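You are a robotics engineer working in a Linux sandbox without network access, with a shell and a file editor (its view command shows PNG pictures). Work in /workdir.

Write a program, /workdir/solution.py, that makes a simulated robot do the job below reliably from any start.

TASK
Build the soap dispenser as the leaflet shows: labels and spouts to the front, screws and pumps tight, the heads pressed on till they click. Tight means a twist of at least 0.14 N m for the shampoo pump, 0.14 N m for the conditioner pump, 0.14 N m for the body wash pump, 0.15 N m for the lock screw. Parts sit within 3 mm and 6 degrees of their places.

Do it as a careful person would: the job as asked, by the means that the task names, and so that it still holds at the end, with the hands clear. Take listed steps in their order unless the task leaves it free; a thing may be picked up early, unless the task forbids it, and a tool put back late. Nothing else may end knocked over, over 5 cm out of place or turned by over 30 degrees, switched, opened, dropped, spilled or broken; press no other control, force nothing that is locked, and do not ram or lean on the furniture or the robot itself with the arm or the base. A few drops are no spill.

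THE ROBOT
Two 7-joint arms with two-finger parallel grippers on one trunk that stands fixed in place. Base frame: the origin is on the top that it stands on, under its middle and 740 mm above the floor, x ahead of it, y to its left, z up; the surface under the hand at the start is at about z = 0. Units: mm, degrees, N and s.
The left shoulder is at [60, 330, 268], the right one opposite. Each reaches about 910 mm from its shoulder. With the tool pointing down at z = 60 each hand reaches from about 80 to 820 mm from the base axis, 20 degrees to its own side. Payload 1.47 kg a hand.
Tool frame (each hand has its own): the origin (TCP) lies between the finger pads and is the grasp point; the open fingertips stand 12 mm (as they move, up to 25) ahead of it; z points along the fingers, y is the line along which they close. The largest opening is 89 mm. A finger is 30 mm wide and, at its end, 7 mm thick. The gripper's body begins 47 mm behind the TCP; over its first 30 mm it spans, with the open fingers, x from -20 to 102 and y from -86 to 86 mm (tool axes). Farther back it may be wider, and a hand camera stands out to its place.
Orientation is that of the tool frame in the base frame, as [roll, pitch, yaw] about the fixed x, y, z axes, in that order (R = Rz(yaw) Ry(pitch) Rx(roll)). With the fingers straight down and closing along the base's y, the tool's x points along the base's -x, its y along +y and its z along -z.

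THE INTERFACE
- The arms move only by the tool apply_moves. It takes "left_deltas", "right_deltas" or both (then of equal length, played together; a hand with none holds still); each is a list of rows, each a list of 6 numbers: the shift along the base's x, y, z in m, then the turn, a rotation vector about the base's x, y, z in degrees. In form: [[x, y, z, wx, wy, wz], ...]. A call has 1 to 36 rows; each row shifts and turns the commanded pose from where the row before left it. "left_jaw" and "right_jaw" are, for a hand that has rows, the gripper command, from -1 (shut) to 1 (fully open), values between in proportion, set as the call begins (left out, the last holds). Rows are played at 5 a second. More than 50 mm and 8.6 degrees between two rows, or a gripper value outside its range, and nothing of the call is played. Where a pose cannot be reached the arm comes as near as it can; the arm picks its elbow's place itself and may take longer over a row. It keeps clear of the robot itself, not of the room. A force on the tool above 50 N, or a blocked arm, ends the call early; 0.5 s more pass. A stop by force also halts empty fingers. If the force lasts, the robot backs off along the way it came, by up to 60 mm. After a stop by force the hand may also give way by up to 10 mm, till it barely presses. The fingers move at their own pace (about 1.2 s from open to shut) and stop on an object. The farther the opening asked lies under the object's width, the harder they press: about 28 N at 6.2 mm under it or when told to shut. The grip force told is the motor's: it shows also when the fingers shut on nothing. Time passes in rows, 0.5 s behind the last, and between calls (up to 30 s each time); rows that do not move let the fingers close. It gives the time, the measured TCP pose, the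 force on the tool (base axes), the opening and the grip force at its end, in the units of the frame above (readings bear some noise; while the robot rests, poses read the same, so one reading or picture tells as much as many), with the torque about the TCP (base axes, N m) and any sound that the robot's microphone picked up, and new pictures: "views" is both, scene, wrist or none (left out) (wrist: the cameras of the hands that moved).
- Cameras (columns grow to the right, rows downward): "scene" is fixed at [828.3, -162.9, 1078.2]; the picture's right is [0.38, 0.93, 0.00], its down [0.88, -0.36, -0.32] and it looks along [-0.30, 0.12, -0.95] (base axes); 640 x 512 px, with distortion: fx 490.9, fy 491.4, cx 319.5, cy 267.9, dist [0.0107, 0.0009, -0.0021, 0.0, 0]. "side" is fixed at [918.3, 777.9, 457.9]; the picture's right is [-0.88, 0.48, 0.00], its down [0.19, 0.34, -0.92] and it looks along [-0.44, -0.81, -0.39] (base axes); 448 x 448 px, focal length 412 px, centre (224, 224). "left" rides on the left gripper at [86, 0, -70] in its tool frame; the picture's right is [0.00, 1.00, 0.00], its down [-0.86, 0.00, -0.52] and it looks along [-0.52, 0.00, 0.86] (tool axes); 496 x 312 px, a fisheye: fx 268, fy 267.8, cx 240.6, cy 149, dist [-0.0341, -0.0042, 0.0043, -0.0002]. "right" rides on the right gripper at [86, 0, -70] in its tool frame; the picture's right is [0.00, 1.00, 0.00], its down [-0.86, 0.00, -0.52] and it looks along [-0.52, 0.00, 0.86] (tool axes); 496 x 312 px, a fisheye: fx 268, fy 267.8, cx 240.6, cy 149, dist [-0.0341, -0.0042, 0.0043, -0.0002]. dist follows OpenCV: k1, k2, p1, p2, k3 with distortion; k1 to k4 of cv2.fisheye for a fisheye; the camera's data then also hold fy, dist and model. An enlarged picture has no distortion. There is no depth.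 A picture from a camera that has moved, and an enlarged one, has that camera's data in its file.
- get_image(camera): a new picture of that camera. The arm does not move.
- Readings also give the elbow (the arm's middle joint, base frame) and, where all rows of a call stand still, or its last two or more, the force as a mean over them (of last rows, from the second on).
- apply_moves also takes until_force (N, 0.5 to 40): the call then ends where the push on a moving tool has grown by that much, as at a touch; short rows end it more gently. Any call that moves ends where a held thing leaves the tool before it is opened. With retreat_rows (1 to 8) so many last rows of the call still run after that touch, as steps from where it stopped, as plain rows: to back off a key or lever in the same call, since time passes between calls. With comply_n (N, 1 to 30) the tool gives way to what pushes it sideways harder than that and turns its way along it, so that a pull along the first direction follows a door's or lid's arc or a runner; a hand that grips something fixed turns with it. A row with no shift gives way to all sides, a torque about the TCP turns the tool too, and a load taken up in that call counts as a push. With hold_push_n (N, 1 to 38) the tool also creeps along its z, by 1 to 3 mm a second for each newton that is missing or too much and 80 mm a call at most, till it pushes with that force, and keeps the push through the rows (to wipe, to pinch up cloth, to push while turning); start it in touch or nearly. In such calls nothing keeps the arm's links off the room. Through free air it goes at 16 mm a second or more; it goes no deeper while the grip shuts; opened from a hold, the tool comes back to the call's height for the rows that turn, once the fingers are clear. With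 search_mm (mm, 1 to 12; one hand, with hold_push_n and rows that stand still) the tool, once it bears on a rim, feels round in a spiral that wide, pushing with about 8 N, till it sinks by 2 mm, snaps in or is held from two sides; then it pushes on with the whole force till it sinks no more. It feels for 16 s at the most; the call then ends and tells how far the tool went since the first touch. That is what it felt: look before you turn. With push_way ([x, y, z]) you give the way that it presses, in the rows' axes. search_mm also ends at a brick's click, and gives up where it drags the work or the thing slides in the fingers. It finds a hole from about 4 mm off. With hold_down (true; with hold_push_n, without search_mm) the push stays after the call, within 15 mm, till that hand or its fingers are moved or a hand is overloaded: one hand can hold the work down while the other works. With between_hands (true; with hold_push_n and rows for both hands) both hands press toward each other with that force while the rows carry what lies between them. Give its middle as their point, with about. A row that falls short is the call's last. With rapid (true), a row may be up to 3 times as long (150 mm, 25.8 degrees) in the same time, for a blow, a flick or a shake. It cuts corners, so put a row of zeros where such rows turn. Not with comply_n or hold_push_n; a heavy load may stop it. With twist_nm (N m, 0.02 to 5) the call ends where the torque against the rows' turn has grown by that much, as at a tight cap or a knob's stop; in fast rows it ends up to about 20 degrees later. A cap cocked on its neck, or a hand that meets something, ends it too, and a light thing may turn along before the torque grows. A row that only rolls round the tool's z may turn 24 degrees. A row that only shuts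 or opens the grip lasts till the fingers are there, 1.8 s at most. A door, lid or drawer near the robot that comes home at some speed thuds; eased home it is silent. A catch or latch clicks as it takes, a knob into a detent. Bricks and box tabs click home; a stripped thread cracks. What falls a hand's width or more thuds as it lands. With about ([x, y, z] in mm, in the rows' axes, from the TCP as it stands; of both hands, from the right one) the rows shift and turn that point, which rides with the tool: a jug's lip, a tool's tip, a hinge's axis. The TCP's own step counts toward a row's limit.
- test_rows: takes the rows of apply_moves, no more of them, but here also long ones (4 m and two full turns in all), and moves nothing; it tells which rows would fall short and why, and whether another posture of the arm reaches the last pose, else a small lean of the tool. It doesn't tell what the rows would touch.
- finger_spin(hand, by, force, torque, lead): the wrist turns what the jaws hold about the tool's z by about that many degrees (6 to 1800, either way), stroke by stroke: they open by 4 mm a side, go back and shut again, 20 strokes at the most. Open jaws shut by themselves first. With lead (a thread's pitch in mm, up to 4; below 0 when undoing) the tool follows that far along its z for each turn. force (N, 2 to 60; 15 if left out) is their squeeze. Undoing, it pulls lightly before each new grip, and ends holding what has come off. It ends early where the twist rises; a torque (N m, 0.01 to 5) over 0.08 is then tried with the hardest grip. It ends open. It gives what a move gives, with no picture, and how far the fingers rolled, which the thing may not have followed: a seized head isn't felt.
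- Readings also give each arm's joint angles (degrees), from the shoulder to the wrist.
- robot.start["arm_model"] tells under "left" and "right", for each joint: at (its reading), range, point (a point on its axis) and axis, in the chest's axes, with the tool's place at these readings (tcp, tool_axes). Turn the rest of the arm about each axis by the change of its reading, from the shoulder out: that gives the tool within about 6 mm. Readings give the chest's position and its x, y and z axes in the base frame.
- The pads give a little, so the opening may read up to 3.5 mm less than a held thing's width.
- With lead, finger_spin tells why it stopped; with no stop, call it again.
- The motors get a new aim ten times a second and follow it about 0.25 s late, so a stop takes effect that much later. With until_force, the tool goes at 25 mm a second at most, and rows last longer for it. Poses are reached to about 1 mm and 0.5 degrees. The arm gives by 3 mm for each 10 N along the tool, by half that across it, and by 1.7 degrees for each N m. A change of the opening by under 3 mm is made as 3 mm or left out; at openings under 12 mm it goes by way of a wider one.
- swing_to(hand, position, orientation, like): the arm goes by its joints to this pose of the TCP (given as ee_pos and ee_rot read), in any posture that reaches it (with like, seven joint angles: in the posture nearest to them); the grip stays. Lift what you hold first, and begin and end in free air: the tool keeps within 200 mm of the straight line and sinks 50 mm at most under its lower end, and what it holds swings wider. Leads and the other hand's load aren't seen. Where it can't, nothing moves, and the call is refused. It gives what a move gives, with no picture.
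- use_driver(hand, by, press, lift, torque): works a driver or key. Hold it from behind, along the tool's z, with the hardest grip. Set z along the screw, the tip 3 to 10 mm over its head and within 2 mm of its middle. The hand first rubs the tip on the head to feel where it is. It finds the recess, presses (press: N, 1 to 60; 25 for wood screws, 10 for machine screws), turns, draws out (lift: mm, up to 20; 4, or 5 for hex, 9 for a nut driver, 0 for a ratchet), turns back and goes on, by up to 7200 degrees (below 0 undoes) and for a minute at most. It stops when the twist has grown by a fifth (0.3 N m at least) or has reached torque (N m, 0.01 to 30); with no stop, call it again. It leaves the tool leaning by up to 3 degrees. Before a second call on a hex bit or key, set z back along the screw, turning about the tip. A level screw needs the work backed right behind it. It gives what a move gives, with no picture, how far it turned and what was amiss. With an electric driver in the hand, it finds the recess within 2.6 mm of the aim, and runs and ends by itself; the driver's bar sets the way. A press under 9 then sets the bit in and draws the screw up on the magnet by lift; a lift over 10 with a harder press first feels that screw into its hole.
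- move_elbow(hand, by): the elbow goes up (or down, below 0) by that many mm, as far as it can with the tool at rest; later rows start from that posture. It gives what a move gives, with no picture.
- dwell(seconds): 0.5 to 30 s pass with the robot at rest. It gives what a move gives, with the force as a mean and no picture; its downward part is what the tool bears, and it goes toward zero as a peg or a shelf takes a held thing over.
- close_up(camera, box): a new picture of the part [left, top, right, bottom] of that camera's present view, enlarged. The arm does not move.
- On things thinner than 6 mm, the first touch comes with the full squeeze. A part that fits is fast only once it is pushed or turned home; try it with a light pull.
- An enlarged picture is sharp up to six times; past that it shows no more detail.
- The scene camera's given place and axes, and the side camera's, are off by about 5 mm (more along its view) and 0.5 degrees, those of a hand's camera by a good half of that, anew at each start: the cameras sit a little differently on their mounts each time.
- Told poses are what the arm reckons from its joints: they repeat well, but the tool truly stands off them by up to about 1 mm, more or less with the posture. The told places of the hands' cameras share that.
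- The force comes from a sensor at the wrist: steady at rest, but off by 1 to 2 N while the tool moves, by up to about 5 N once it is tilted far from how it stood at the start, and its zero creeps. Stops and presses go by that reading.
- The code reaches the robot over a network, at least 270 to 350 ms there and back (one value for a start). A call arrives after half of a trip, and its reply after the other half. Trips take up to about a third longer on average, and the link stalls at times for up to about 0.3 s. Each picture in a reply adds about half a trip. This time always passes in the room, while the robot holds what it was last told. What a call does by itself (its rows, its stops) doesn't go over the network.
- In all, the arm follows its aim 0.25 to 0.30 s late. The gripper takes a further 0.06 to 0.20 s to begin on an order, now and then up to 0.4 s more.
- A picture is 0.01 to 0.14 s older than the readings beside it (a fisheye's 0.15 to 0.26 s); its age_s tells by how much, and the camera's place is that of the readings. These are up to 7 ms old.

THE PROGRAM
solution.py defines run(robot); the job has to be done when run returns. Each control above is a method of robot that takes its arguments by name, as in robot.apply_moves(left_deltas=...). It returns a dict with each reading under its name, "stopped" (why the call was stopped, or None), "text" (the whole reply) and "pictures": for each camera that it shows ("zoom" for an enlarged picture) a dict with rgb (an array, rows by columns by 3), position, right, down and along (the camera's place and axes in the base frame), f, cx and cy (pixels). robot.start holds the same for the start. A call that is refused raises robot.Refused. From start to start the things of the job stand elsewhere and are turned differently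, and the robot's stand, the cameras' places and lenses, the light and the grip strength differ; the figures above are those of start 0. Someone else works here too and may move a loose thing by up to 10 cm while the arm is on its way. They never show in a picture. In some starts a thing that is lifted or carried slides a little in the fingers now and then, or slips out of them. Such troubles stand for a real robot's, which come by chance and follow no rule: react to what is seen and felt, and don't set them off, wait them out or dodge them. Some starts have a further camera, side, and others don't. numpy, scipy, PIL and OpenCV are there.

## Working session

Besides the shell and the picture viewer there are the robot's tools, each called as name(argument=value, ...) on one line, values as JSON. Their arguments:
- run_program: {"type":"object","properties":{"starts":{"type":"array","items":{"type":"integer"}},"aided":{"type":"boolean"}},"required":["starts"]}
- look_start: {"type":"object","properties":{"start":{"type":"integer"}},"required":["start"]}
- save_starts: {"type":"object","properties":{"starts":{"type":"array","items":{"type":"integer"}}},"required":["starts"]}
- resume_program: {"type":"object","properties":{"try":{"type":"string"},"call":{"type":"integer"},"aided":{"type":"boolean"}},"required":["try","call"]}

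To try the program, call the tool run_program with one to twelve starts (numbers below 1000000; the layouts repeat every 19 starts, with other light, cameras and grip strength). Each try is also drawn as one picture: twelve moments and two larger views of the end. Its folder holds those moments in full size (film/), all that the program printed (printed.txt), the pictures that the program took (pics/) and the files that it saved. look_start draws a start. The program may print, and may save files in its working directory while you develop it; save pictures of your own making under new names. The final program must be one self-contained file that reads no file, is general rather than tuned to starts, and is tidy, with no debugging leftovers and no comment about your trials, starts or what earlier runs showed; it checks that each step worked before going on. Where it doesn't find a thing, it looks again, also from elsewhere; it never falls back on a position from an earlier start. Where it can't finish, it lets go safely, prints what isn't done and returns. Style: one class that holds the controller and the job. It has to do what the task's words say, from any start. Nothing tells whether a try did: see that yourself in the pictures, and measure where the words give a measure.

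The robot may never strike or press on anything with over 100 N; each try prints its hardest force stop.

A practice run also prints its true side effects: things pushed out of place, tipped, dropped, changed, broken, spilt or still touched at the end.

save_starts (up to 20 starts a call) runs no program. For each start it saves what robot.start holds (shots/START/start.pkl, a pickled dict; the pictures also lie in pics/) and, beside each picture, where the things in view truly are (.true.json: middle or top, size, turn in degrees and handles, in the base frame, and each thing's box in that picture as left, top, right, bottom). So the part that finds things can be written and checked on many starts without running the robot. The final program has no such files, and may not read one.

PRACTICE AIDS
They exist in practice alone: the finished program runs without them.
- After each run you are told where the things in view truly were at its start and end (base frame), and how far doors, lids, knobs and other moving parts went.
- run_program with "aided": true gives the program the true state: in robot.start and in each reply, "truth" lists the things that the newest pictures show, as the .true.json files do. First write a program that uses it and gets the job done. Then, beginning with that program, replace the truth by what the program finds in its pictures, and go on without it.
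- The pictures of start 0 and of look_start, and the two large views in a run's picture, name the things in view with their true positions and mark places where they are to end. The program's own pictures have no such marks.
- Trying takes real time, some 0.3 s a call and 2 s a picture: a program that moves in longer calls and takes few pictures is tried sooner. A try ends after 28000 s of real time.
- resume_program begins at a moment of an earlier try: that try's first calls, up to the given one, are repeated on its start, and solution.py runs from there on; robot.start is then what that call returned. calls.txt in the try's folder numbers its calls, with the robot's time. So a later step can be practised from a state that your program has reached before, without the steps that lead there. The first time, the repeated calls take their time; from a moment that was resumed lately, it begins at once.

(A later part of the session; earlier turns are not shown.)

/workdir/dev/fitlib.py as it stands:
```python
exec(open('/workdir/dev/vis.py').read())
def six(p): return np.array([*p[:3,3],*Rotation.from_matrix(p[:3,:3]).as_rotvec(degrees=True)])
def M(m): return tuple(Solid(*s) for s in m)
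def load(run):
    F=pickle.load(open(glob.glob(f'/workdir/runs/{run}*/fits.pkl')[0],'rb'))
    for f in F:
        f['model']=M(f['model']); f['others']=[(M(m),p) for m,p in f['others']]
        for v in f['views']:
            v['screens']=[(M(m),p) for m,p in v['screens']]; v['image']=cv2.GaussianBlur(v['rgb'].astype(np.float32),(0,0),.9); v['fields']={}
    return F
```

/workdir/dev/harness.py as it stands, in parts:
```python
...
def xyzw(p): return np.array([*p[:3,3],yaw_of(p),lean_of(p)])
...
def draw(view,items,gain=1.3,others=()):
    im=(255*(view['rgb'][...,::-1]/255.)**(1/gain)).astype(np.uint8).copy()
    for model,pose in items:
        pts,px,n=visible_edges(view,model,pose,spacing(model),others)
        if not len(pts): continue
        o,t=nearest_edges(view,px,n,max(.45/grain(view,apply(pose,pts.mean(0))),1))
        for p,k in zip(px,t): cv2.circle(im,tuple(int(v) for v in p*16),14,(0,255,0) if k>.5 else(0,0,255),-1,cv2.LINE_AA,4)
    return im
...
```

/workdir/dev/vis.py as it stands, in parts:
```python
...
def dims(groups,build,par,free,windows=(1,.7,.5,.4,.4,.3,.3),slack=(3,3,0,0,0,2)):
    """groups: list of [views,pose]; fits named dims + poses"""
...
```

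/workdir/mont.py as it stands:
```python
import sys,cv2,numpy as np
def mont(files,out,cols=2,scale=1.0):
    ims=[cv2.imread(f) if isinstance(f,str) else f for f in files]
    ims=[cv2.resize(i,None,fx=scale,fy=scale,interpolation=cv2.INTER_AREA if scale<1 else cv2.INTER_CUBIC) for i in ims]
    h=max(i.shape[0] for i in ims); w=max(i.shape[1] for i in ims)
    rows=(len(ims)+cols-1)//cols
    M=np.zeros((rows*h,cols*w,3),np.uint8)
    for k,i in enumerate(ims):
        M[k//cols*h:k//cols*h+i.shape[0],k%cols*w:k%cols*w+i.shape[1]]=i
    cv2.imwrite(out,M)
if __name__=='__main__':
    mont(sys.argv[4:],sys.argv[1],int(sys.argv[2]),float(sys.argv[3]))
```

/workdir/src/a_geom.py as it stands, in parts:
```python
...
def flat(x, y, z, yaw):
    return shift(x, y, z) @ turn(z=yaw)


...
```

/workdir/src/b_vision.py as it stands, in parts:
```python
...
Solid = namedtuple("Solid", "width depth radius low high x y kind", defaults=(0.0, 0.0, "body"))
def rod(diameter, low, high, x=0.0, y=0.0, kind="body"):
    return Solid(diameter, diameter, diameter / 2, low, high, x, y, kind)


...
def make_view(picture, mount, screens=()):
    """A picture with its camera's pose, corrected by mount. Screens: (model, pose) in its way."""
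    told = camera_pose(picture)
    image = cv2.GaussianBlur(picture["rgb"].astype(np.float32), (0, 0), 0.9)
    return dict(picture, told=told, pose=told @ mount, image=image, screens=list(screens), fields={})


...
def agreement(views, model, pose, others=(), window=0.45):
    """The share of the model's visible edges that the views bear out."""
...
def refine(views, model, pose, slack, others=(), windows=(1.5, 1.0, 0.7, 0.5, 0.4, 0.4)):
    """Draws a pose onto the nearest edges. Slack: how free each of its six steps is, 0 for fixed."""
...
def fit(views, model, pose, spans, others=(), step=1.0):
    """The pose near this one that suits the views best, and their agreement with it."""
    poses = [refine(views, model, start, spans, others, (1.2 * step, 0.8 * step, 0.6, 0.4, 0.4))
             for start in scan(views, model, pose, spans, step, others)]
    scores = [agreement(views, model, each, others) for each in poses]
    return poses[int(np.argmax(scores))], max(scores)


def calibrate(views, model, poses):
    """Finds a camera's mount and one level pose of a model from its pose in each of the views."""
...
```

run_program(starts=[0,1,4,5], aided=true)

```text
start 0: the program ran to its end; ended at 81 s after 18 calls; force stops 0; side effects: none; picture: runs/011_start0/film.png
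truly, at the start (base frame, mm): dispenser stand middle [496.0, 10.0, 58.0], turned 102.0 degrees; shampoo flask middle [408.0, -251.0, 67.0], turned 83.0 degrees; body wash flask middle [397.0, -335.0, 67.0], turned 83.0 degrees; conditioner flask middle [386.0, -419.0, 67.0], turned 83.0 degrees; drip grid middle [553.0, 265.0, 16.0], turned 93.0 degrees; bottle yoke middle [491.0, -347.0, 17.0], turned 83.0 degrees; drip pan middle [566.0, -357.0, 11.0], turned 83.0 degrees; shampoo pump middle [392.0, 298.0, 81.0], turned 93.0 degrees; body wash pump middle [395.0, 242.0, 81.0], turned 93.0 degrees; conditioner pump middle [390.0, 354.0, 81.0], turned 93.0 degrees; shampoo pump head middle [474.0, 366.0, 13.0], turned -175.0 degrees; conditioner pump head middle [488.0, 217.0, 13.0], turned 93.0 degrees; lock screw middle [603.0, 349.0, 16.0], turned 93.0 degrees; body wash pump head middle [486.0, 277.0, 13.0], turned 93.0 degrees; lock screw middle [605.0, 305.0, 16.0], turned 93.0 degrees; pump tray middle [497.0, 302.0, 58.0], turned 93.0 degrees
truly, at the end (base frame, mm): dispenser stand middle [496.0, 10.0, 58.0], turned 102.0 degrees; shampoo flask middle [408.0, -251.0, 67.0], turned 83.0 degrees; body wash flask middle [397.0, -335.0, 67.0], turned 83.0 degrees; conditioner flask middle [386.0, -419.0, 67.0], turned 83.0 degrees; drip grid middle [553.0, 265.0, 16.0], turned 93.0 degrees; bottle yoke middle [491.0, -347.0, 17.0], turned 83.0 degrees; drip pan middle [566.0, -357.0, 11.0], turned 83.0 degrees; shampoo pump middle [392.0, 298.0, 81.0], turned 93.0 degrees; body wash pump middle [395.0, 242.0, 81.0], turned 93.0 degrees; conditioner pump middle [390.0, 354.0, 81.0], turned 93.0 degrees; shampoo pump head middle [474.0, 366.0, 13.0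], turned -175.0 degrees; conditioner pump head middle [488.0, 217.0, 13.0], turned 93.0 degrees; lock screw middle [603.0, 349.0, 16.0], turned 93.0 degrees; body wash pump head middle [486.0, 277.0, 13.0], turned 93.0 degrees; lock screw middle [605.0, 305.0, 16.0], turned 93.0 degrees; guest towel middle [256.0, 535.0, 24.0], its own corners [[373.0, 495.0, 7.0], [357.0, 599.0, 7.0], [149.0, 599.0, 25.0], [131.0, 475.0, 49.0]], 26% lying open

start 1: the program ran to its end; ended at 85 s after 21 calls; force stops 0; side effects: none; picture: runs/011_start1/film.png
truly, at the start (base frame, mm): dispenser stand middle [492.0, 5.0, 58.0], turned 111.0 degrees; shampoo flask middle [398.0, -224.0, 67.0], turned 89.0 degrees; body wash flask middle [398.0, -309.0, 67.0], turned 89.0 degrees; conditioner flask middle [397.0, -394.0, 67.0], turned 89.0 degrees; drip grid middle [551.0, 257.0, 16.0], turned 88.0 degrees; bottle yoke middle [493.0, -310.0, 17.0], turned 89.0 degrees; drip pan middle [568.0, -311.0, 11.0], turned 89.0 degrees; shampoo pump middle [394.0, 303.0, 81.0], turned 88.0 degrees; body wash pump middle [392.0, 247.0, 81.0], turned 88.0 degrees; conditioner pump middle [396.0, 359.0, 81.0], turned 88.0 degrees; shampoo pump head middle [488.0, 334.0, 13.0], turned 88.0 degrees; conditioner pump head middle [483.0, 214.0, 13.0], turned 88.0 degrees; lock screw middle [608.0, 337.0, 16.0], turned 88.0 degrees; body wash pump head middle [485.0, 274.0, 13.0], turned 88.0 degrees; lock screw middle [607.0, 293.0, 16.0], turned 88.0 degrees; pump tray middle [499.0, 299.0, 58.0], turned 88.0 degrees
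truly, at the end (base frame, mm): dispenser stand middle [492.0, 5.0, 58.0], turned 111.0 degrees; shampoo flask middle [398.0, -224.0, 67.0], turned 89.0 degrees; body wash flask middle [398.0, -309.0, 67.0], turned 89.0 degrees; conditioner flask middle [397.0, -394.0, 67.0], turned 89.0 degrees; drip grid middle [551.0, 257.0, 16.0], turned 88.0 degrees; bottle yoke middle [493.0, -310.0, 17.0], turned 89.0 degrees; drip pan middle [568.0, -311.0, 11.0], turned 89.0 degrees; shampoo pump middle [394.0, 303.0, 81.0], turned 88.0 degrees; body wash pump middle [392.0, 247.0, 81.0], turned 88.0 degrees; conditioner pump middle [396.0, 359.0, 81.0], turned 88.0 degrees; shampoo pump head middle [488.0, 334.0, 13.0], turned 88.0 degrees; conditioner pump head middle [483.0, 214.0, 13.0], turned 88.0 degrees; lock screw middle [608.0, 337.0, 16.0], turned 88.0 degrees; body wash pump head middle [485.0, 274.0, 13.0], turned 88.0 degrees; lock screw middle [607.0, 293.0, 16.0], turned 88.0 degrees; guest towel middle [256.0, 535.0, 24.0], its own corners [[373.0, 495.0, 7.0], [357.0, 599.0, 7.0], [149.0, 599.0, 25.0], [131.0, 475.0, 49.0]], 26% lying open

start 4: the program ran to its end; ended at 302 s after 37 calls; force stops 0; side effects: none; picture: runs/011_start4/film.png
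truly, at the start (base frame, mm): dispenser stand middle [460.0, 23.0, 58.0], turned 22.0 degrees; shampoo flask middle [386.0, -178.0, 67.0], turned 94.0 degrees; body wash flask middle [392.0, -263.0, 67.0], turned 94.0 degrees; conditioner flask middle [398.0, -348.0, 67.0], turned 94.0 degrees; drip grid middle [533.0, 318.0, 16.0], turned 88.0 degrees; bottle yoke middle [486.0, -256.0, 17.0], turned 94.0 degrees; drip pan middle [561.0, -251.0, 11.0], turned 94.0 degrees; shampoo pump middle [375.0, 363.0, 81.0], turned 88.0 degrees; body wash pump middle [373.0, 307.0, 81.0], turned 88.0 degrees; conditioner pump middle [377.0, 419.0, 81.0], turned 88.0 degrees; shampoo pump head middle [469.0, 395.0, 13.0], turned 88.0 degrees; conditioner pump head middle [465.0, 275.0, 13.0], turned 88.0 degrees; lock screw middle [589.0, 398.0, 16.0], turned 88.0 degrees; body wash pump head middle [467.0, 335.0, 13.0], turned 88.0 degrees; lock screw middle [588.0, 354.0, 16.0], turned 88.0 degrees; pump tray middle [480.0, 359.0, 58.0], turned 88.0 degrees
truly, at the end (base frame, mm): dispenser stand middle [460.0, 23.0, 58.0], turned 22.0 degrees; shampoo flask middle [386.0, -178.0, 67.0], turned 94.0 degrees; body wash flask middle [392.0, -263.0, 67.0], turned 94.0 degrees; conditioner flask middle [398.0, -348.0, 67.0], turned 94.0 degrees; drip grid middle [533.0, 318.0, 16.0], turned 88.0 degrees; bottle yoke middle [486.0, -256.0, 17.0], turned 94.0 degrees; drip pan middle [561.0, -251.0, 11.0], turned 94.0 degrees; shampoo pump middle [375.0, 363.0, 81.0], turned 88.0 degrees; body wash pump middle [373.0, 307.0, 81.0], turned 88.0 degrees; conditioner pump middle [377.0, 419.0, 81.0], turned 88.0 degrees; shampoo pump head middle [469.0, 395.0, 13.0], turned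 88.0 degrees; conditioner pump head middle [465.0, 275.0, 13.0], turned 88.0 degrees; lock screw middle [589.0, 398.0, 16.0], turned 88.0 degrees; body wash pump head middle [467.0, 335.0, 13.0], turned 88.0 degrees; lock screw middle [549.0, 80.0, 115.0], turned -132.0 degrees; pump tray middle [480.0, 359.0, 58.0], turned 88.0 degrees

start 5: the program ran to its end; ended at 116 s after 34 calls; force stops 0; side effects: disp shampoo is still touched; picture: runs/011_start5/film.png
truly, at the start (base frame, mm): dispenser stand middle [478.0, -14.0, 58.0], turned -83.0 degrees; shampoo flask middle [405.0, -233.0, 67.0], turned 83.0 degrees; body wash flask middle [394.0, -318.0, 67.0], turned 83.0 degrees; conditioner flask middle [383.0, -402.0, 67.0], turned 83.0 degrees; drip grid middle [542.0, 254.0, 16.0], turned 86.0 degrees; bottle yoke middle [489.0, -330.0, 17.0], turned 83.0 degrees; drip pan middle [563.0, -340.0, 11.0], turned 83.0 degrees; shampoo pump middle [387.0, 306.0, 81.0], turned 86.0 degrees; body wash pump middle [382.0, 250.0, 81.0], turned 86.0 degrees; conditioner pump middle [391.0, 362.0, 81.0], turned 86.0 degrees; shampoo pump head middle [482.0, 334.0, 13.0], turned 86.0 degrees; conditioner pump head middle [472.0, 214.0, 13.0], turned 86.0 degrees; lock screw middle [602.0, 331.0, 16.0], turned 86.0 degrees; body wash pump head middle [477.0, 274.0, 13.0], turned 86.0 degrees; lock screw middle [599.0, 287.0, 16.0], turned 86.0 degrees; pump tray middle [491.0, 298.0, 58.0], turned 86.0 degrees
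truly, at the end (base frame, mm): dispenser stand middle [478.0, -14.0, 58.0], turned -83.0 degrees; shampoo flask middle [497.0, 33.0, 85.0], turned -83.0 degrees; body wash flask middle [394.0, -318.0, 67.0], turned 83.0 degrees; conditioner flask middle [383.0, -402.0, 67.0], turned 83.0 degrees; drip grid middle [542.0, 254.0, 16.0], turned 86.0 degrees; bottle yoke middle [489.0, -330.0, 17.0], turned 83.0 degrees; drip pan middle [563.0, -340.0, 11.0], turned 83.0 degrees; shampoo pump middle [387.0, 306.0, 81.0], turned 86.0 degrees; body wash pump middle [382.0, 250.0, 81.0], turned 86.0 degrees; conditioner pump middle [391.0, 362.0, 81.0], turned 86.0 degrees; shampoo pump head middle [482.0, 334.0, 13.0], turned 86.0 degrees; conditioner pump head middle [472.0, 214.0, 13.0], turned 86.0 degrees; lock screw middle [602.0, 331.0, 16.0], turned 86.0 degrees; body wash pump head middle [477.0, 274.0, 13.0], turned 86.0 degrees; lock screw middle [599.0, 287.0, 16.0], turned 86.0 degrees; pump tray middle [491.0, 298.0, 58.0], turned 86.0 degrees
^^^^
  File "solution.py", line 1008, in run
    b.mount(n,[shift(-POCKET_PITCH,POCKET_Y,PLATE)],10.3); b.park('right'); b.checkpoint('flask')
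    ~~~~~~~^^^^^^^^^^^^^^^^^^^^^^^^^^^^^^^^^^^^^^^^^^^^^^
  File "solution.py", line 906, in mount
    self.insert(hand, inv(stand) @ seat, depth)
    ~~~~~~~~~~~^^^^^^^^^^^^^^^^^^^^^^^^^^^^^^^^
  File "solution.py", line 882, in insert
    self.travel(hand, shift(z=depth + 25) @ self.pose_of(target) @ seat @ inv(grip))
    ~~~~~~~~~~~^^^^^^^^^^^^^^^^^^^^^^^^^^^^^^^^^^^^^^^^^^^^^^^^^^^^^^^^^^^^^^^^^^^^^
  File "solution.py", line 687, in travel
    self.reach(hand, *poses, goal, step=48, opening=opening)
    ~~~~~~~~~~^^^^^^^^^^^^^^^^^^^^^^^^^^^^^^^^^^^^^^^^^^^^^^
  File "solution.py", line 665, in reach
    raise Failed(f"the {hand} hand does not reach {poses[-1][:3, 3].round()}")
<run_path>.Failed: the right hand does not reach [491.  50. 141.]
```

```bash
cd /workdir; for s in 0 1; do echo == $s; cut -c1-230 runs/011_start$s/log.txt | sed 's/F \[.*gap/gap/' | grep -v TEXT; done
```

```text
== 0
[1 13]     r 31  t7 [ 331.1 -540.   330.3] y-38 l0.1 gap 88.9 0.1 J [6, -33, -33, 125, -17, 84, 17]  
[2 26]     l 31  t14 [330.2 541.  330.4] y38 l0.3 gap 88.9 0.0 J [6, -33, -33, 125, -17, 84, 17]  
[3 38]     l 27  t20 [500.3  12.4 199.3] y210 l0.3 gap 88.9 0.1 J [57, 17, -24, 102, 8, 63, -119]  
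[4 41]     l 3  t22 [500.3  10.2 200. ] y210 l0.2 gap 88.9 0.1 J [57, 17, -24, 102, 8, 62, -119]  
[5 55]     l 33  t29 [500.1   9.5 199.4] y80 l0.1 gap 88.9 0.1 J [86, 27, -59, 101, 25, 67, 99]  
[6 65]     l 19  t34 [329.9 539.1 329.9] y38 l0.3 gap 88.9 0.1 J [56, -68, -48, 120, -48, 110, 50]  
[7 74]     l 20  t39 [552.8 263.9 200.6] y270 l0.1 gap 88.9 0.1 J [120, -73, -75, 108, -69, 99, -38]  
[8 79]     l 11  t42 [499.2   9.1 200.9] y-60 l0.4 gap 88.9 0.1 J [155, -64, -84, 97, -64, 92, 14]  
[9 84]     l 12  t45 [389.4 299.  300.1] y-0 l0.3 gap 88.9 0.0 J [94, -68, -50, 127, -47, 105, 54]  
[10 91]     l 14  t49 [498.6 -41.  280.5] y-30 l0.3 gap 88.9 0.1 J [169, -52, -92, 79, -52, 96, 39]  
[11 96]     l 12  t52 [388.2 238.8 300.9] y-0 l0.3 gap 88.9 0.0 J [100, -63, -51, 126, -45, 101, 61]  
[12 99]     l 3  t54 [390.9 240.2 299.5] y0 l0.2 gap 88.9 0.0 J [100, -63, -52, 126, -45, 100, 61]  
[13 103]     l 10  t56 [500.1  60.1 280. ] y-30 l0.1 gap 88.9 0.1 J [146, -53, -80, 95, -52, 94, 36]  
[14 108]     l 10  t59 [470.  280.5 199.9] y0 l0.2 gap 88.9 0.2 J [101, -62, -71, 126, -57, 88, 51]  
[15 118]     l 18  t64 [499.7   0.6 219.5] y110 l0.0 gap 88.9 0.0 J [160, -35, -108, 97, -35, 74, 170]  
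[16 127]     l 18  t68 [470.4 220.  200.3] y0 l0.2 gap 88.9 0.0 J [110, -58, -73, 124, -55, 84, 57]  
[17 138]     l 25  t74 [499.5  -0.3 221.5] y190 l0.2 gap 88.9 0.1 J [159, -71, -77, 93, -70, 101, -93]  
[18 150]     l 30  t81 [330.9 540.6 330.3] y38 l0.4 gap 88.9 0.2 J [56, -68, -49, 120, -47, 110, 50]  
== 1
[1 13]     r 31  t7 [ 329.9 -539.8  330.7] y-38 l0.1 gap 88.8 0.1 J [12, -36, -36, 124, -20, 86, 21]  
[2 26]     l 31  t14 [328.7 540.7 329.3] y38 l0.2 gap 88.8 0.2 J [-22, -28, -12, 126, -6, 81, 6]  
[3 39]     l 27  t20 [499.4  11.6 198.1] y210 l0.3 gap 88.8 0.0 J [27, 15, 10, 103, -3, 62, -112]  
[4 42]     l 3  t22 [500.    9.6 200.3] y210 l0.4 gap 88.8 0.1 J [27, 16, 10, 102, -3, 63, -112]  
[5 57]     l 33  t29 [499.7  10.  200.4] y80 l0.2 gap 88.8 0.0 J [46, 16, -12, 102, 4, 62, 113]  
[6 66]     l 19  t34 [330.  540.  330.9] y38 l0.4 gap 88.8 0.1 J [30, -46, -45, 123, -30, 92, 31]  
[7 69]     l move_elbow {'hand': 'left', 'by': 100} t36 [330.5 539.8 330.6] y38 l0.4 gap 88.8 0.0 J [-5, -30, -25, 125, -12, 83, 13]  {'left hand out of reach, approached as far as the arm 
[8 77]     l 20  t40 [552.8 264.2 199.3] y270 l0.1 gap 88.8 0.1 J [27, 7, -20, 114, 3, 60, -85]  
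[9 79]     l move_elbow {'hand': 'left', 'by': 100} t42 [552.7 264.3 199.3] y270 l0.1 gap 88.8 0.0 J [27, 7, -20, 114, 3, 60, -85]  {'left hand out of reach, approached as far as the arm can':
[10 84]     l 11  t44 [499.7  10.  200.4] y-60 l0.2 gap 88.8 0.2 J [46, 16, -12, 102, 3, 62, -26]  
[11 89]     l 12  t48 [389.9 300.  300.7] y0 l0.1 gap 88.8 0.1 J [30, -31, -19, 132, -10, 78, 15]  
[12 92]     l move_elbow {'hand': 'left', 'by': 100} t49 [389.9 299.8 300.5] y0 l0.1 gap 88.8 0.0 J [13, -29, -6, 132, -3, 77, 8]  {'left hand out of reach, approached as far as the arm can': 
[13 98]     l 14  t53 [500.  -39.8 278.9] y-30 l0.2 gap 88.8 0.2 J [30, 20, 13, 84, -4, 77, 13]  
[14 105]     l 12  t56 [389.6 239.8 299.4] y-0 l0.1 gap 88.8 0.0 J [15, -27, 0, 131, 0, 76, 15]  
[15 111]     l 10  t59 [499.3  59.4 279.6] y-30 l0.1 gap 88.8 0.1 J [24, 8, 8, 99, -1, 73, 2]  
[16 116]     l 10  t62 [468.9 279.3 199.7] y0 l0.1 gap 88.8 0.0 J [11, -9, -3, 132, -1, 57, 8]  
[17 124]     l 18  t66 [498.5  -0.4 219.3] y110 l0.4 gap 88.8 0.0 J [27, 16, 11, 98, -3, 66, 149]  
[18 132]     l 18  t71 [469.3 219.9 200.4] y0 l0.3 gap 88.8 0.0 J [12, -7, 4, 129, 0, 58, 15]  
[19 142]     l 25  t77 [498.8  -0.8 220.6] y190 l0.1 gap 88.8 0.0 J [20, 16, 19, 98, -6, 66, -129]  
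[20 145]     l move_elbow {'hand': 'left', 'by': 100} t78 [498.8  -0.8 220.7] y190 l0.2 gap 88.8 0.0 J [20, 16, 19, 98, -6, 66, -129]  {'left hand out of reach, approached as far as the arm
[21 158]     l 30  t85 [329.3 540.1 330.1] y38 l0.2 gap 88.8 0.0 J [-27, -27, -8, 126, -4, 81, 4]  
```

```bash
cd /workdir; grep -v "fit[0-9] STAND" runs/011_start4/log.txt | tail -n +12 | cut -c1-520; echo; tail -n 32 runs/011_start5/log.txt | head -18| cut -c1-330
```

```text
[15 118] grid [534.24 320.39   4.    88.22   0.  ]
[15 118] CHECKPOINT survey
[16 126]     l move_elbow {'hand': 'left', 'by': 100} t58 [329.9 538.4 329.1] y38 l0.1 F [-0.4  0.1 -0.1] T [-0.01 -0.05  0.01] gap 88.8 0.0 J [-6, -30, -24, 126, -12, 82, 13]  {'left hand out of reach, approached as far as the arm can': 'row 1'}
[16 126]       TEXT left hand out of reach, approached as far as the arm can: row 1
[16 127] plan a screw left 0.28 300
[17 136]     l 13 {'left_jaw': -0.4606741573033708} t63 [590.1 357.9  93.4] y28 l0.1 F [-0.4  0.  -0.2] T [ 0.   -0.06  0.  ] gap 24.0 0.0 J [8, 22, -12, 113, 6, 46, 21]  
[18 138]   fit9 SCREW [587.67 354.63   4.    28.1    0.  ] d [-3.5  -1.18  0.    0.    0.    0.  ] score 0.92 0.2s
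[19 141]     l 2  t65 [588.4 354.4  70.5] y28 l0.4 F [-0.5 -0.1  0. ] T [ 0.   -0.07  0.  ] gap 24.0 0.1 J [8, 24, -11, 114, 7, 43, 20]  
[20 145]     l 7 {'until_force': 6} t68 [588.1 354.6  48.3] y28 l0.4 F [-0.5  0.2  0. ] T [-0.03 -0.07  0.01] gap 24.0 0.1 J [7, 26, -10, 115, 8, 40, 20]  
[21 155]     l 3 {'left_jaw': -1.0} t70 [588.1 354.5  48.4] y28 l0.4 F [-0.5  0.1  0. ] T [-0.01 -0.07  0.01] gap 10.0 27.8 J [7, 26, -10, 115, 8, 40, 20]  
[22 169]     l 6  t72 [587.3 354.3  68.2] y28 l0.4 F [-0.6  0.1 -0.3] T [-0.03 -0.08  0.01] gap 10.0 27.8 J [8, 24, -11, 114, 7, 42, 20]  
[23 180]     l 13  t75 [551.1  80.1 186.1] y-38 l0.3 F [-0.5  0.  -0.2] T [-0.01 -0.07  0.01] gap 10.0 28.1 J [21, 18, 7, 102, -2, 61, -10]  
[24 183]   fit10 ? [551.09  80.18 163.95 -39.03   2.51] d [-0.28  0.32  0.32 -0.15  2.41 -0.52] score 0.92 0.4s
[25 187]   fit11 STAND [459.86  23.45   0.06  21.58   0.  ] d [-0.55  0.31  0.06  0.    0.    0.03] score 0.84 0.6s
[26 194]     l 4  t79 [548.7  80.5 165. ] y-38 l2.3 F [-0.2  0.5 -0.2] T [-0.07 -0.03  0.01] gap 10.0 27.5 J [21, 17, 7, 107, -2, 54, -9]  
[27 201]     l 7 {'until_force': 4.0} t82 [548.6  80.5 159.1] y-38 l2.3 F [-0.3  0.3  0.4] T [-0.04 -0.04  0.01] gap 10.0 28.0 J [21, 17, 7, 107, -2, 53, -9] stopped in row 7 ( {'stopped in row 7 (left hand)': "the force on the tool changed by as much as was asked; the commanded pose now lies on the row's line, as far along as the tool got"}
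[27 201] short a screw 0.2
[27 201] CHECKPOINT screw on post
[29 208]     l 6 {'until_force': 5} t84 [548.7  80.4 159.1] y-38 l2.3 F [-0.3  0.3  0.3] T [-0.04 -0.02  0.01] gap 10.0 28.3 J [21, 17, 7, 107, -2, 53, -9] stopped in row 4 ( {'stopped in row 4 (left hand)': "the force on the tool changed by as much as was asked; the commanded pose now lies on the row's line, as far along as the tool got"}
[30 252]     l finger_spin {'hand': 'left', 'by': 360, 'lead': 1.0, 'force': 15} t104 [548.   80.3 157.5] y-38 l2.2 F [-0.3  0.5  1. ] T [-0.05  0.    0.01] gap 0.0 21.9 J [9, 18, 20, 107, -8, 53, -6] the grip shut on n {'fingers rolled': 180.0, 'strokes': 2}
[30 252]       TEXT fingers rolled: 180.0 / strokes: 2 / stopped: the grip shut on nothing
[30 252] CHECKPOINT spun
[32 441]     l finger_spin {'hand': 'left', 'by': 1440, 'lead': 1.0, 'force': 15, 'torque': 0.18} t177 [549.1  81.  152.9] y94 l2.5 F [ 0.   0.4 -0.4] T [-0.07  0.01  0.01] gap 12.7 0.1 J [23, 18, 4, 108, -1, 52, 122] it turns too hard, {'fingers rolled': 522.0, 'strokes': 6}
[32 441]       TEXT fingers rolled: 522.0 / strokes: 6 / stopped: it turns too hard, or the strokes slip, at about 0.09 N m
[33 443] {'name': 'lock screw', 'centre': [549.0, 80.0, 120.0], 'size': [10.0, 10.0, 24.0], 'yaw': -177.0, 'tilt': 0, 'foot_top_z': [108.0, 132.0]}
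[34 600]     l finger_spin {'hand': 'left', 'by': 1440, 'lead': 1.0, 'force': 15, 'torque': 0.18} t238 [549.   81.2 150.5] y257 l2.5 F [ 0.1  0.2 -0.4] T [-0.03  0.01  0.01] gap 14.9 0.0 J [4, 19, 25, 108, -10, 52, -69]  {'fingers rolled': 917.0, 'strokes': 7}
[34 600]       TEXT fingers rolled: 917.0 / strokes: 7
[35 603] {'name': 'lock screw', 'centre': [549.0, 80.0, 117.0], 'size': [10.0, 10.0, 24.0], 'yaw': -52.0, 'tilt': 0, 'foot_top_z': [105.0, 129.0]}
[36 765]     l finger_spin {'hand': 'left', 'by': 1440, 'lead': 1.0, 'force': 15, 'torque': 0.18} t302 [548.7  81.3 148.1] y147 l2.2 F [-0.1  0.4 -0.3] T [-0.07 -0.02  0.  ] gap 15.9 0.2 J [-9, 23, 40, 108, -18, 54, -174]  {'fingers rolled': 1010.0, 'strokes': 7}
[36 765]       TEXT fingers rolled: 1010.0 / strokes: 7
[37 768] {'name': 'lock screw', 'centre': [549.0, 80.0, 115.0], 'size': [10.0, 10.0, 24.0], 'yaw': -132.0, 'tilt': 0, 'foot_top_z': [103.0, 127.0]}

[25 198]       TEXT right hand out of reach, approached as far as the arm can: row 1
[26 202]     l move_elbow {'hand': 'left', 'by': 100} t94 [330.1 540.2 331.3] y38 l0.1 F [ 0.2  0.  -0.1] T [ 0.01  0.02 -0.01] gap 88.8 0.2 J [-13, -29, -19, 125, -9, 82, 9]  {'left hand out of reach, approached as far as the arm can': 'row 1'}
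[26 202]       TEXT left hand out of reach, approached as far as the arm can: row 1
[26 202] plan orange flask right 1.75 0
[27 208]     r 13 {'right_jaw': 0.348314606741573} t98 [ 405.6 -233.7  144.7] y262 l0.1 F [-0.1 -0.3 -0.2] T [ 0.06 -0.01  0.  ] gap 60.0 0.0 J [-43, -26, 57, 145, 28, 53, 92]  
[28 210]   fit18 FLASK [ 405.26 -233.98    4.     82.69    0.  ] d [-1.    1.05  0.    0.    0.    0.44] score 0.91 0.2s
[29 213]     r 2  t100 [ 405.7 -232.6  121.4] y263 l0.2 F [-0.2 -0.1  0. ] T [ 0.03 -0.03  0.01] gap 60.0 0.1 J [-45, -22, 61, 147, 27, 48, 92]  
[30 217]     r 7 {'until_force': 6} t103 [ 405.4 -232.8   99.5] y263 l0.1 F [-0.4 -0.2 -0.3] T [ 0.03 -0.05  0.01] gap 60.0 0.1 J [-47, -18, 64, 149, 25, 42, 94]  
[31 222]     r 3 {'right_jaw': -1.0} t105 [ 405.4 -232.8   99.6] y263 l0.1 F [-0.5 -0.1  0.1] T [ 0.01 -0.06  0.01] gap 46.0 28.1 J [-47, -18, 64, 149, 25, 42, 94]  
[32 229]     r 7  t107 [ 405.2 -232.5  119.4] y263 l0.1 F [-0.2 -0.4 -0.7] T [ 0.07 -0.02  0.  ] gap 46.0 27.6 J [-44, -22, 61, 148, 27, 47, 93]  
[33 251]     r 30  t114 [491.8  51.3 143.3] y97 l0.3 F [-0.2  0.7  3. ] T [-0.01  0.01  0.  ] gap 46.0 27.3 J [-9, 46, 67, 96, -45, 70, -28]  
[34 256]     r 3  t116 [491.7  51.  143.3] y97 l0.3 F [-0.3  1.3  6.1] T [-0.03  0.05 -0.02] gap 46.0 27.2 J [-9, 46, 67, 96, -45, 69, -28]  
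[34 256] Traceback (most recent call last):
  File "solution.py", line 969, in run
    try: f(robot)
         ~^^^^^^^
  File "solution.py", line 1008, in run
    b.mount(n,[shift(-POCKET_PITCH,POCKET_Y,PLATE)],10.3); b.park('right'); b.checkpoint('flask')
```

```bash
cd /workdir; ls runs/011_start5/film runs/011_start4/pics | tr '\n' ' '; python3 mont.py pics/b.jpg 4 0.7 runs/011_start4/fit0{09,10,11}.jpg runs/011_start4/snap*.jpg $(ls runs/011_start4/pics/*.png | tail -4)
```

```text
runs/011_start4/pics: 000_left.json 000_left.png 000_right.json 000_right.png 000_scene.json 000_scene.png 000_side.json 000_side.png 006_zoom.json 006_zoom.png 007_zoom.json 007_zoom.png 008_zoom.json 008_zoom.png 011_zoom.json 011_zoom.png 013_zoom.json 013_zoom.png 016_zoom.json 016_zoom.png 018_zoom.json 018_zoom.png 024_zoom.json 024_zoom.png 032_zoom.json 032_zoom.png 033_zoom.json 033_zoom.png 037_zoom.json 037_zoom.png 041_zoom.json 041_zoom.png 044_zoom.json 044_zoom.png 047_zoom.json 047_zoom.png 050_zoom.json 050_zoom.png  runs/011_start5/film: 00_0s.png 01_7s.png 02_28s.png 03_33s.png 04_42s.png 05_54s.png 06_67s.png 07_84s.png 08_92s.png 09_98s.png 10_114s.png 11_116s.png 
```

View /workdir/runs/011_start5/film.png

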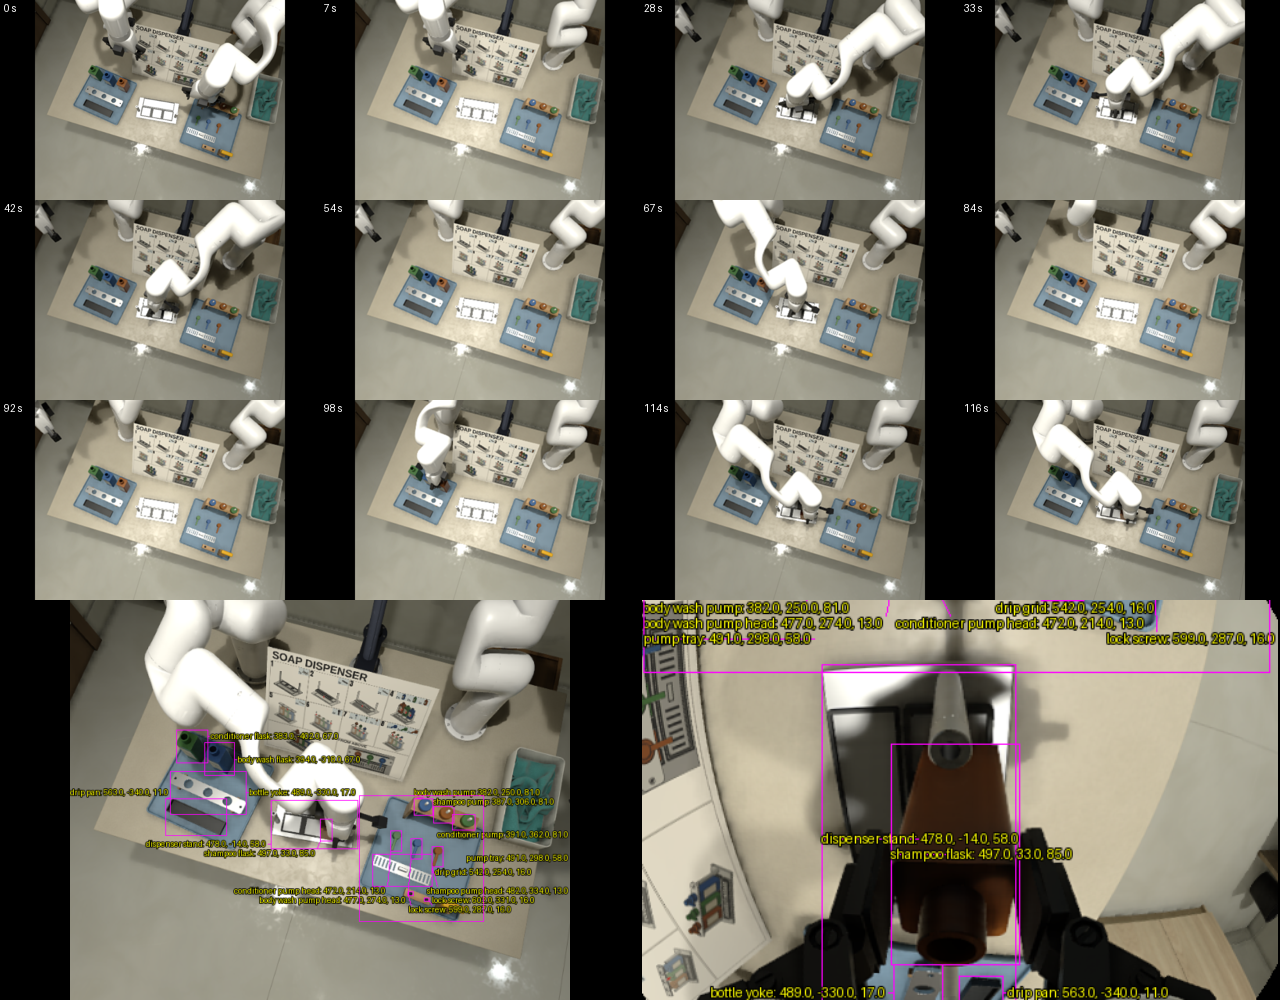

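View /workdir/pics/b.jpg

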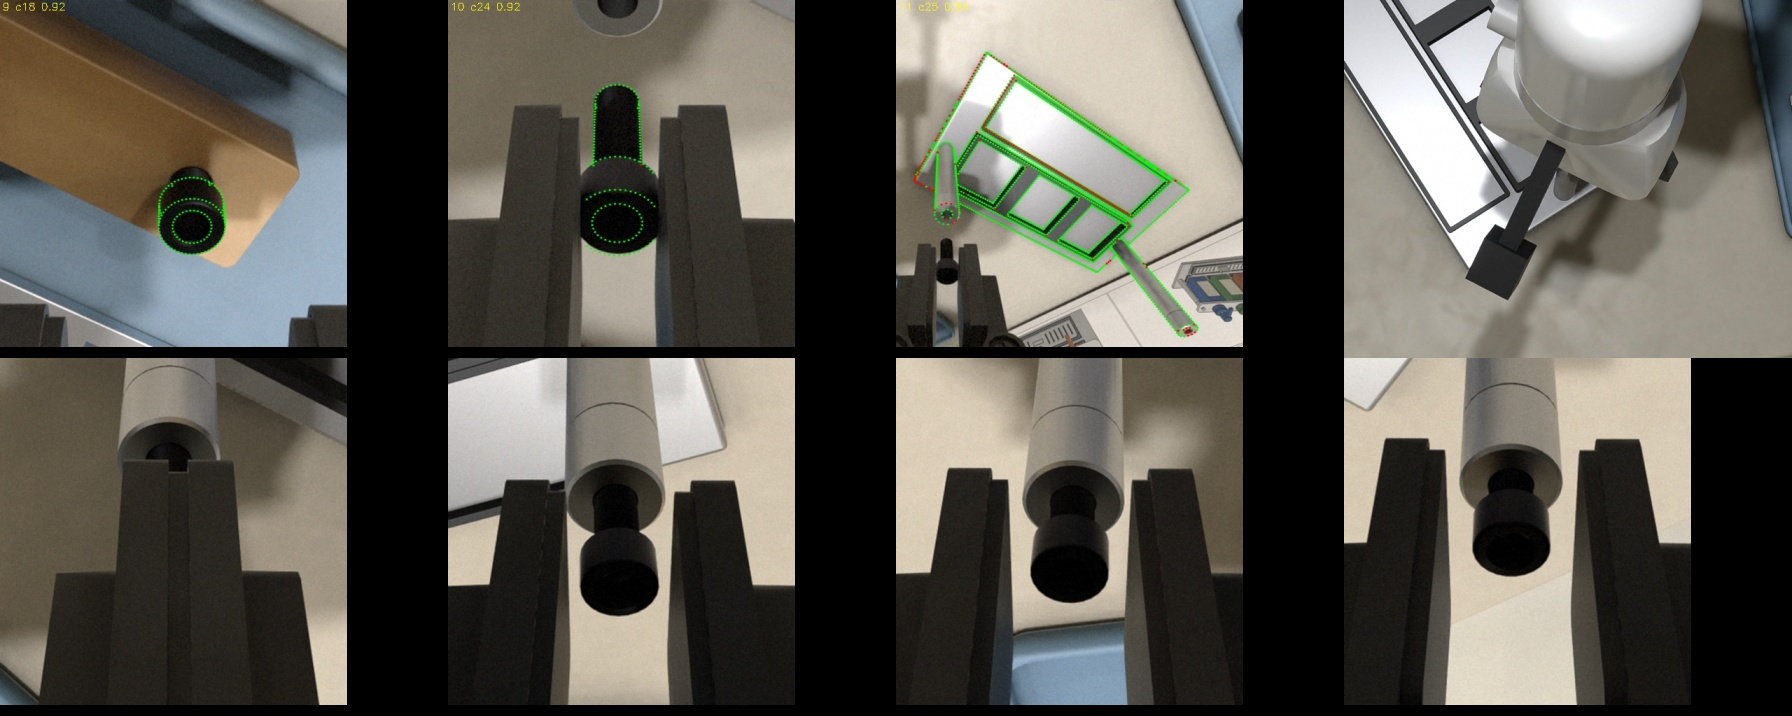

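```bash
cd /workdir; python3 - <<'E'
import cv2
from mont import mont
ims=[cv2.imread(f'runs/011_start5/film/{n}.png') for n in('09_98s','10_114s','11_116s')]
print(ims[0].shape)
h,w=ims[0].shape[:2]
mont([i[int(.25*h):int(.75*h),int(.1*w):int(.7*w)] for i in ims],'pics/a.jpg',3,1.6)
E
tail -5 runs/011_start5/calls.txt; ls runs/011_start5/pics | tail -4
```

```text
(400, 640, 3)
30 102.8 s apply_moves
31 104.9 s apply_moves
32 107.2 s apply_moves
33 114.2 s apply_moves
34 115.7 s apply_moves
031_zoom.json
031_zoom.png
039_zoom.json
039_zoom.png
```

View /workdir/pics/a.jpg

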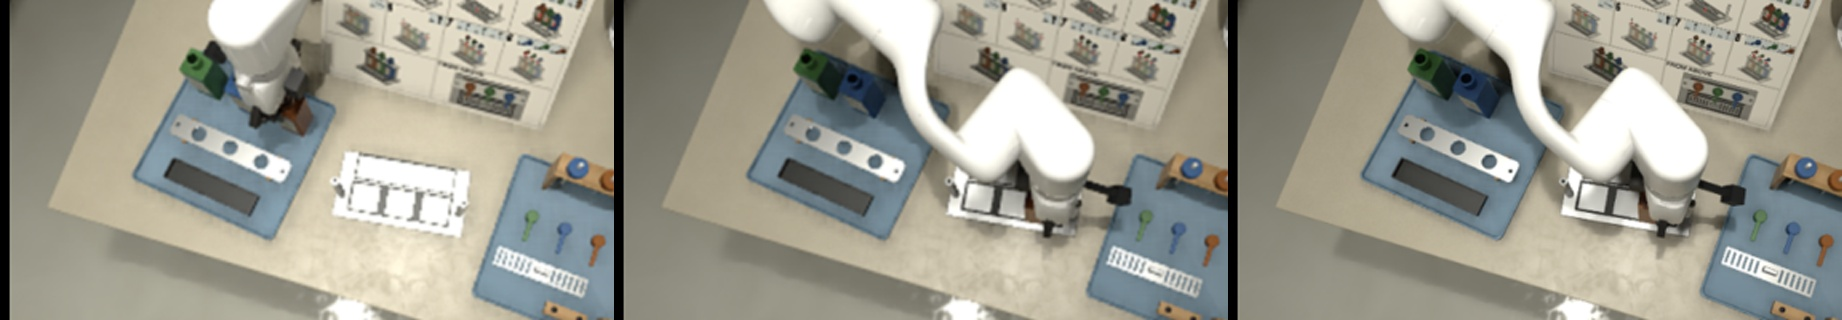

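```bash
cd /workdir; cat > dev/m4.py <<'E'
exec(open('/workdir/dev/fitlib.py').read())
import inspect
def stand(W=230,D=120,H=10,fw=181,fd=54.2,fh=20,py=20,pw=47.6,pp=62.5,qw=178,qd=48,qy=-34.3,qh=14,iw=172.4,idd=42,px=105,pd=14,ph=115,hd=6.4,qy2=20):
    return (Solid(W,D,1,0,H),Solid(fw,fd,1.5,H,fh,0,py),*[Solid(pw,pw,.1,H,fh,k*pp,py,'hole') for k in(-1,0,1)],
      Solid(qw,qd,1.5,H,qh,0,qy),Solid(iw,idd,.1,H,qh,0,qy,'hole'),*[rod(pd,H,ph-.5,k*px,qy2) for k in(-1,1)],*[rod(hd,ph,ph,k*px,qy2,'mark') for k in(-1,1)])
par={k:float(v.default) for k,v in inspect.signature(stand).parameters.items()}
G=[]
for r in('007_start0','011_start4','011_start5'):
    for f in load(r):
        if len(f['views'])==4: G.append([f['views'],f['pose']])
P,T=pickle.load(open('runs/003_start1/pics.pkl','rb'))
V=[make_view(p,pickle.load(open('dev/mount1_left.pkl','rb'))) for p in P if p['cam']=='left' and 'model' not in p]
V1=[v for v in V if v['tag']=='stand']; post=[v for v in V if v['tag']=='post']
G.append([V1,flat(492,5,0,111.4)])
for it in range(3):
    m=stand(**par)
    for g in G:
        if it==0: poses=[refine([v],m,fit([v],m,g[1],(7,7,6,0,0,1),step=2)[0],(2,2,2,1,1,1)) for v in g[0]]
        else: poses=[refine([v],m,g[1],(2,2,2,1,1,1)) for v in g[0]]
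        g[1],mt=calibrate(g[0],m,poses)
        for v in g[0]: v['pose']=v['told']@mt
        if it==2: print(xyzw(g[1]),six(mt),round(agreement(g[0],m,g[1]),2))
    par=dims(G,stand,par,[k for k in par if k not in("H","ph")],windows=(1.2,.8,.6,.5))
for v in post: v['pose']=v['told']@mt
mont([draw(v,[(stand(**par),G[-1][1])]) for v in post],'pics/a.jpg',4,.9)
E
time python3 dev/m4.py
```

```text
{'W': 230.58, 'D': 120.08, 'H': 10.0, 'fw': 181.09, 'fd': 54.17, 'fh': 19.85, 'py': 20.06, 'pw': 47.76, 'pp': 62.42, 'qw': 178.31, 'qd': 47.51, 'qy': -34.36, 'qh': 13.57, 'iw': 172.51, 'idd': 41.65, 'px': 104.9, 'pd': 14.0, 'ph': 115.0, 'hd': 6.1, 'qy2': 20.07} rms px 0.41
{'W': 230.66, 'D': 120.1, 'H': 10.0, 'fw': 181.16, 'fd': 54.19, 'fh': 19.78, 'py': 20.08, 'pw': 47.76, 'pp': 62.44, 'qw': 178.42, 'qd': 47.5, 'qy': -34.35, 'qh': 13.39, 'iw': 172.55, 'idd': 41.59, 'px': 104.9, 'pd': 14.0, 'ph': 115.0, 'hd': 6.05, 'qy2': 20.1} rms px 0.41
[496.82  10.63   0.   102.86   0.  ] [ 2.13  0.07  0.74  0.51 -0.03 -0.06] 0.82
[497.82  10.15   0.   102.49   0.  ] [-0.47 -0.86  1.97  0.03 -0.09 -0.05] 0.82
[460.51  23.4    0.    21.54   0.  ] [-0.62 -1.11 -1.16 -0.21  0.09  0.08] 0.84
[478.6  -14.23   0.   -83.19   0.  ] [ 1.41  1.19 -3.25  0.38 -0.19 -0.15] 0.8
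[478.31 -14.43   0.   -83.27   0.  ] [-1.83  0.44 -1.35  0.12  0.22  0.15] 0.83
[491.65   5.68   0.   111.94   0.  ] [-2.66 -0.58 -2.49 -0.13  0.3  -0.46] 0.84
{'W': 230.68, 'D': 120.1, 'H': 10.0, 'fw': 181.21, 'fd': 54.21, 'fh': 19.73, 'py': 20.09, 'pw': 47.76, 'pp': 62.45, 'qw': 178.48, 'qd': 47.52, 'qy': -34.35, 'qh': 13.29, 'iw': 172.57, 'idd': 41.56, 'px': 104.92, 'pd': 14.0, 'ph': 115.0, 'hd': 6.04, 'qy2': 20.11} rms px 0.4
real	1m40.125s
user	1m41.213s
sys	0m5.490s
```

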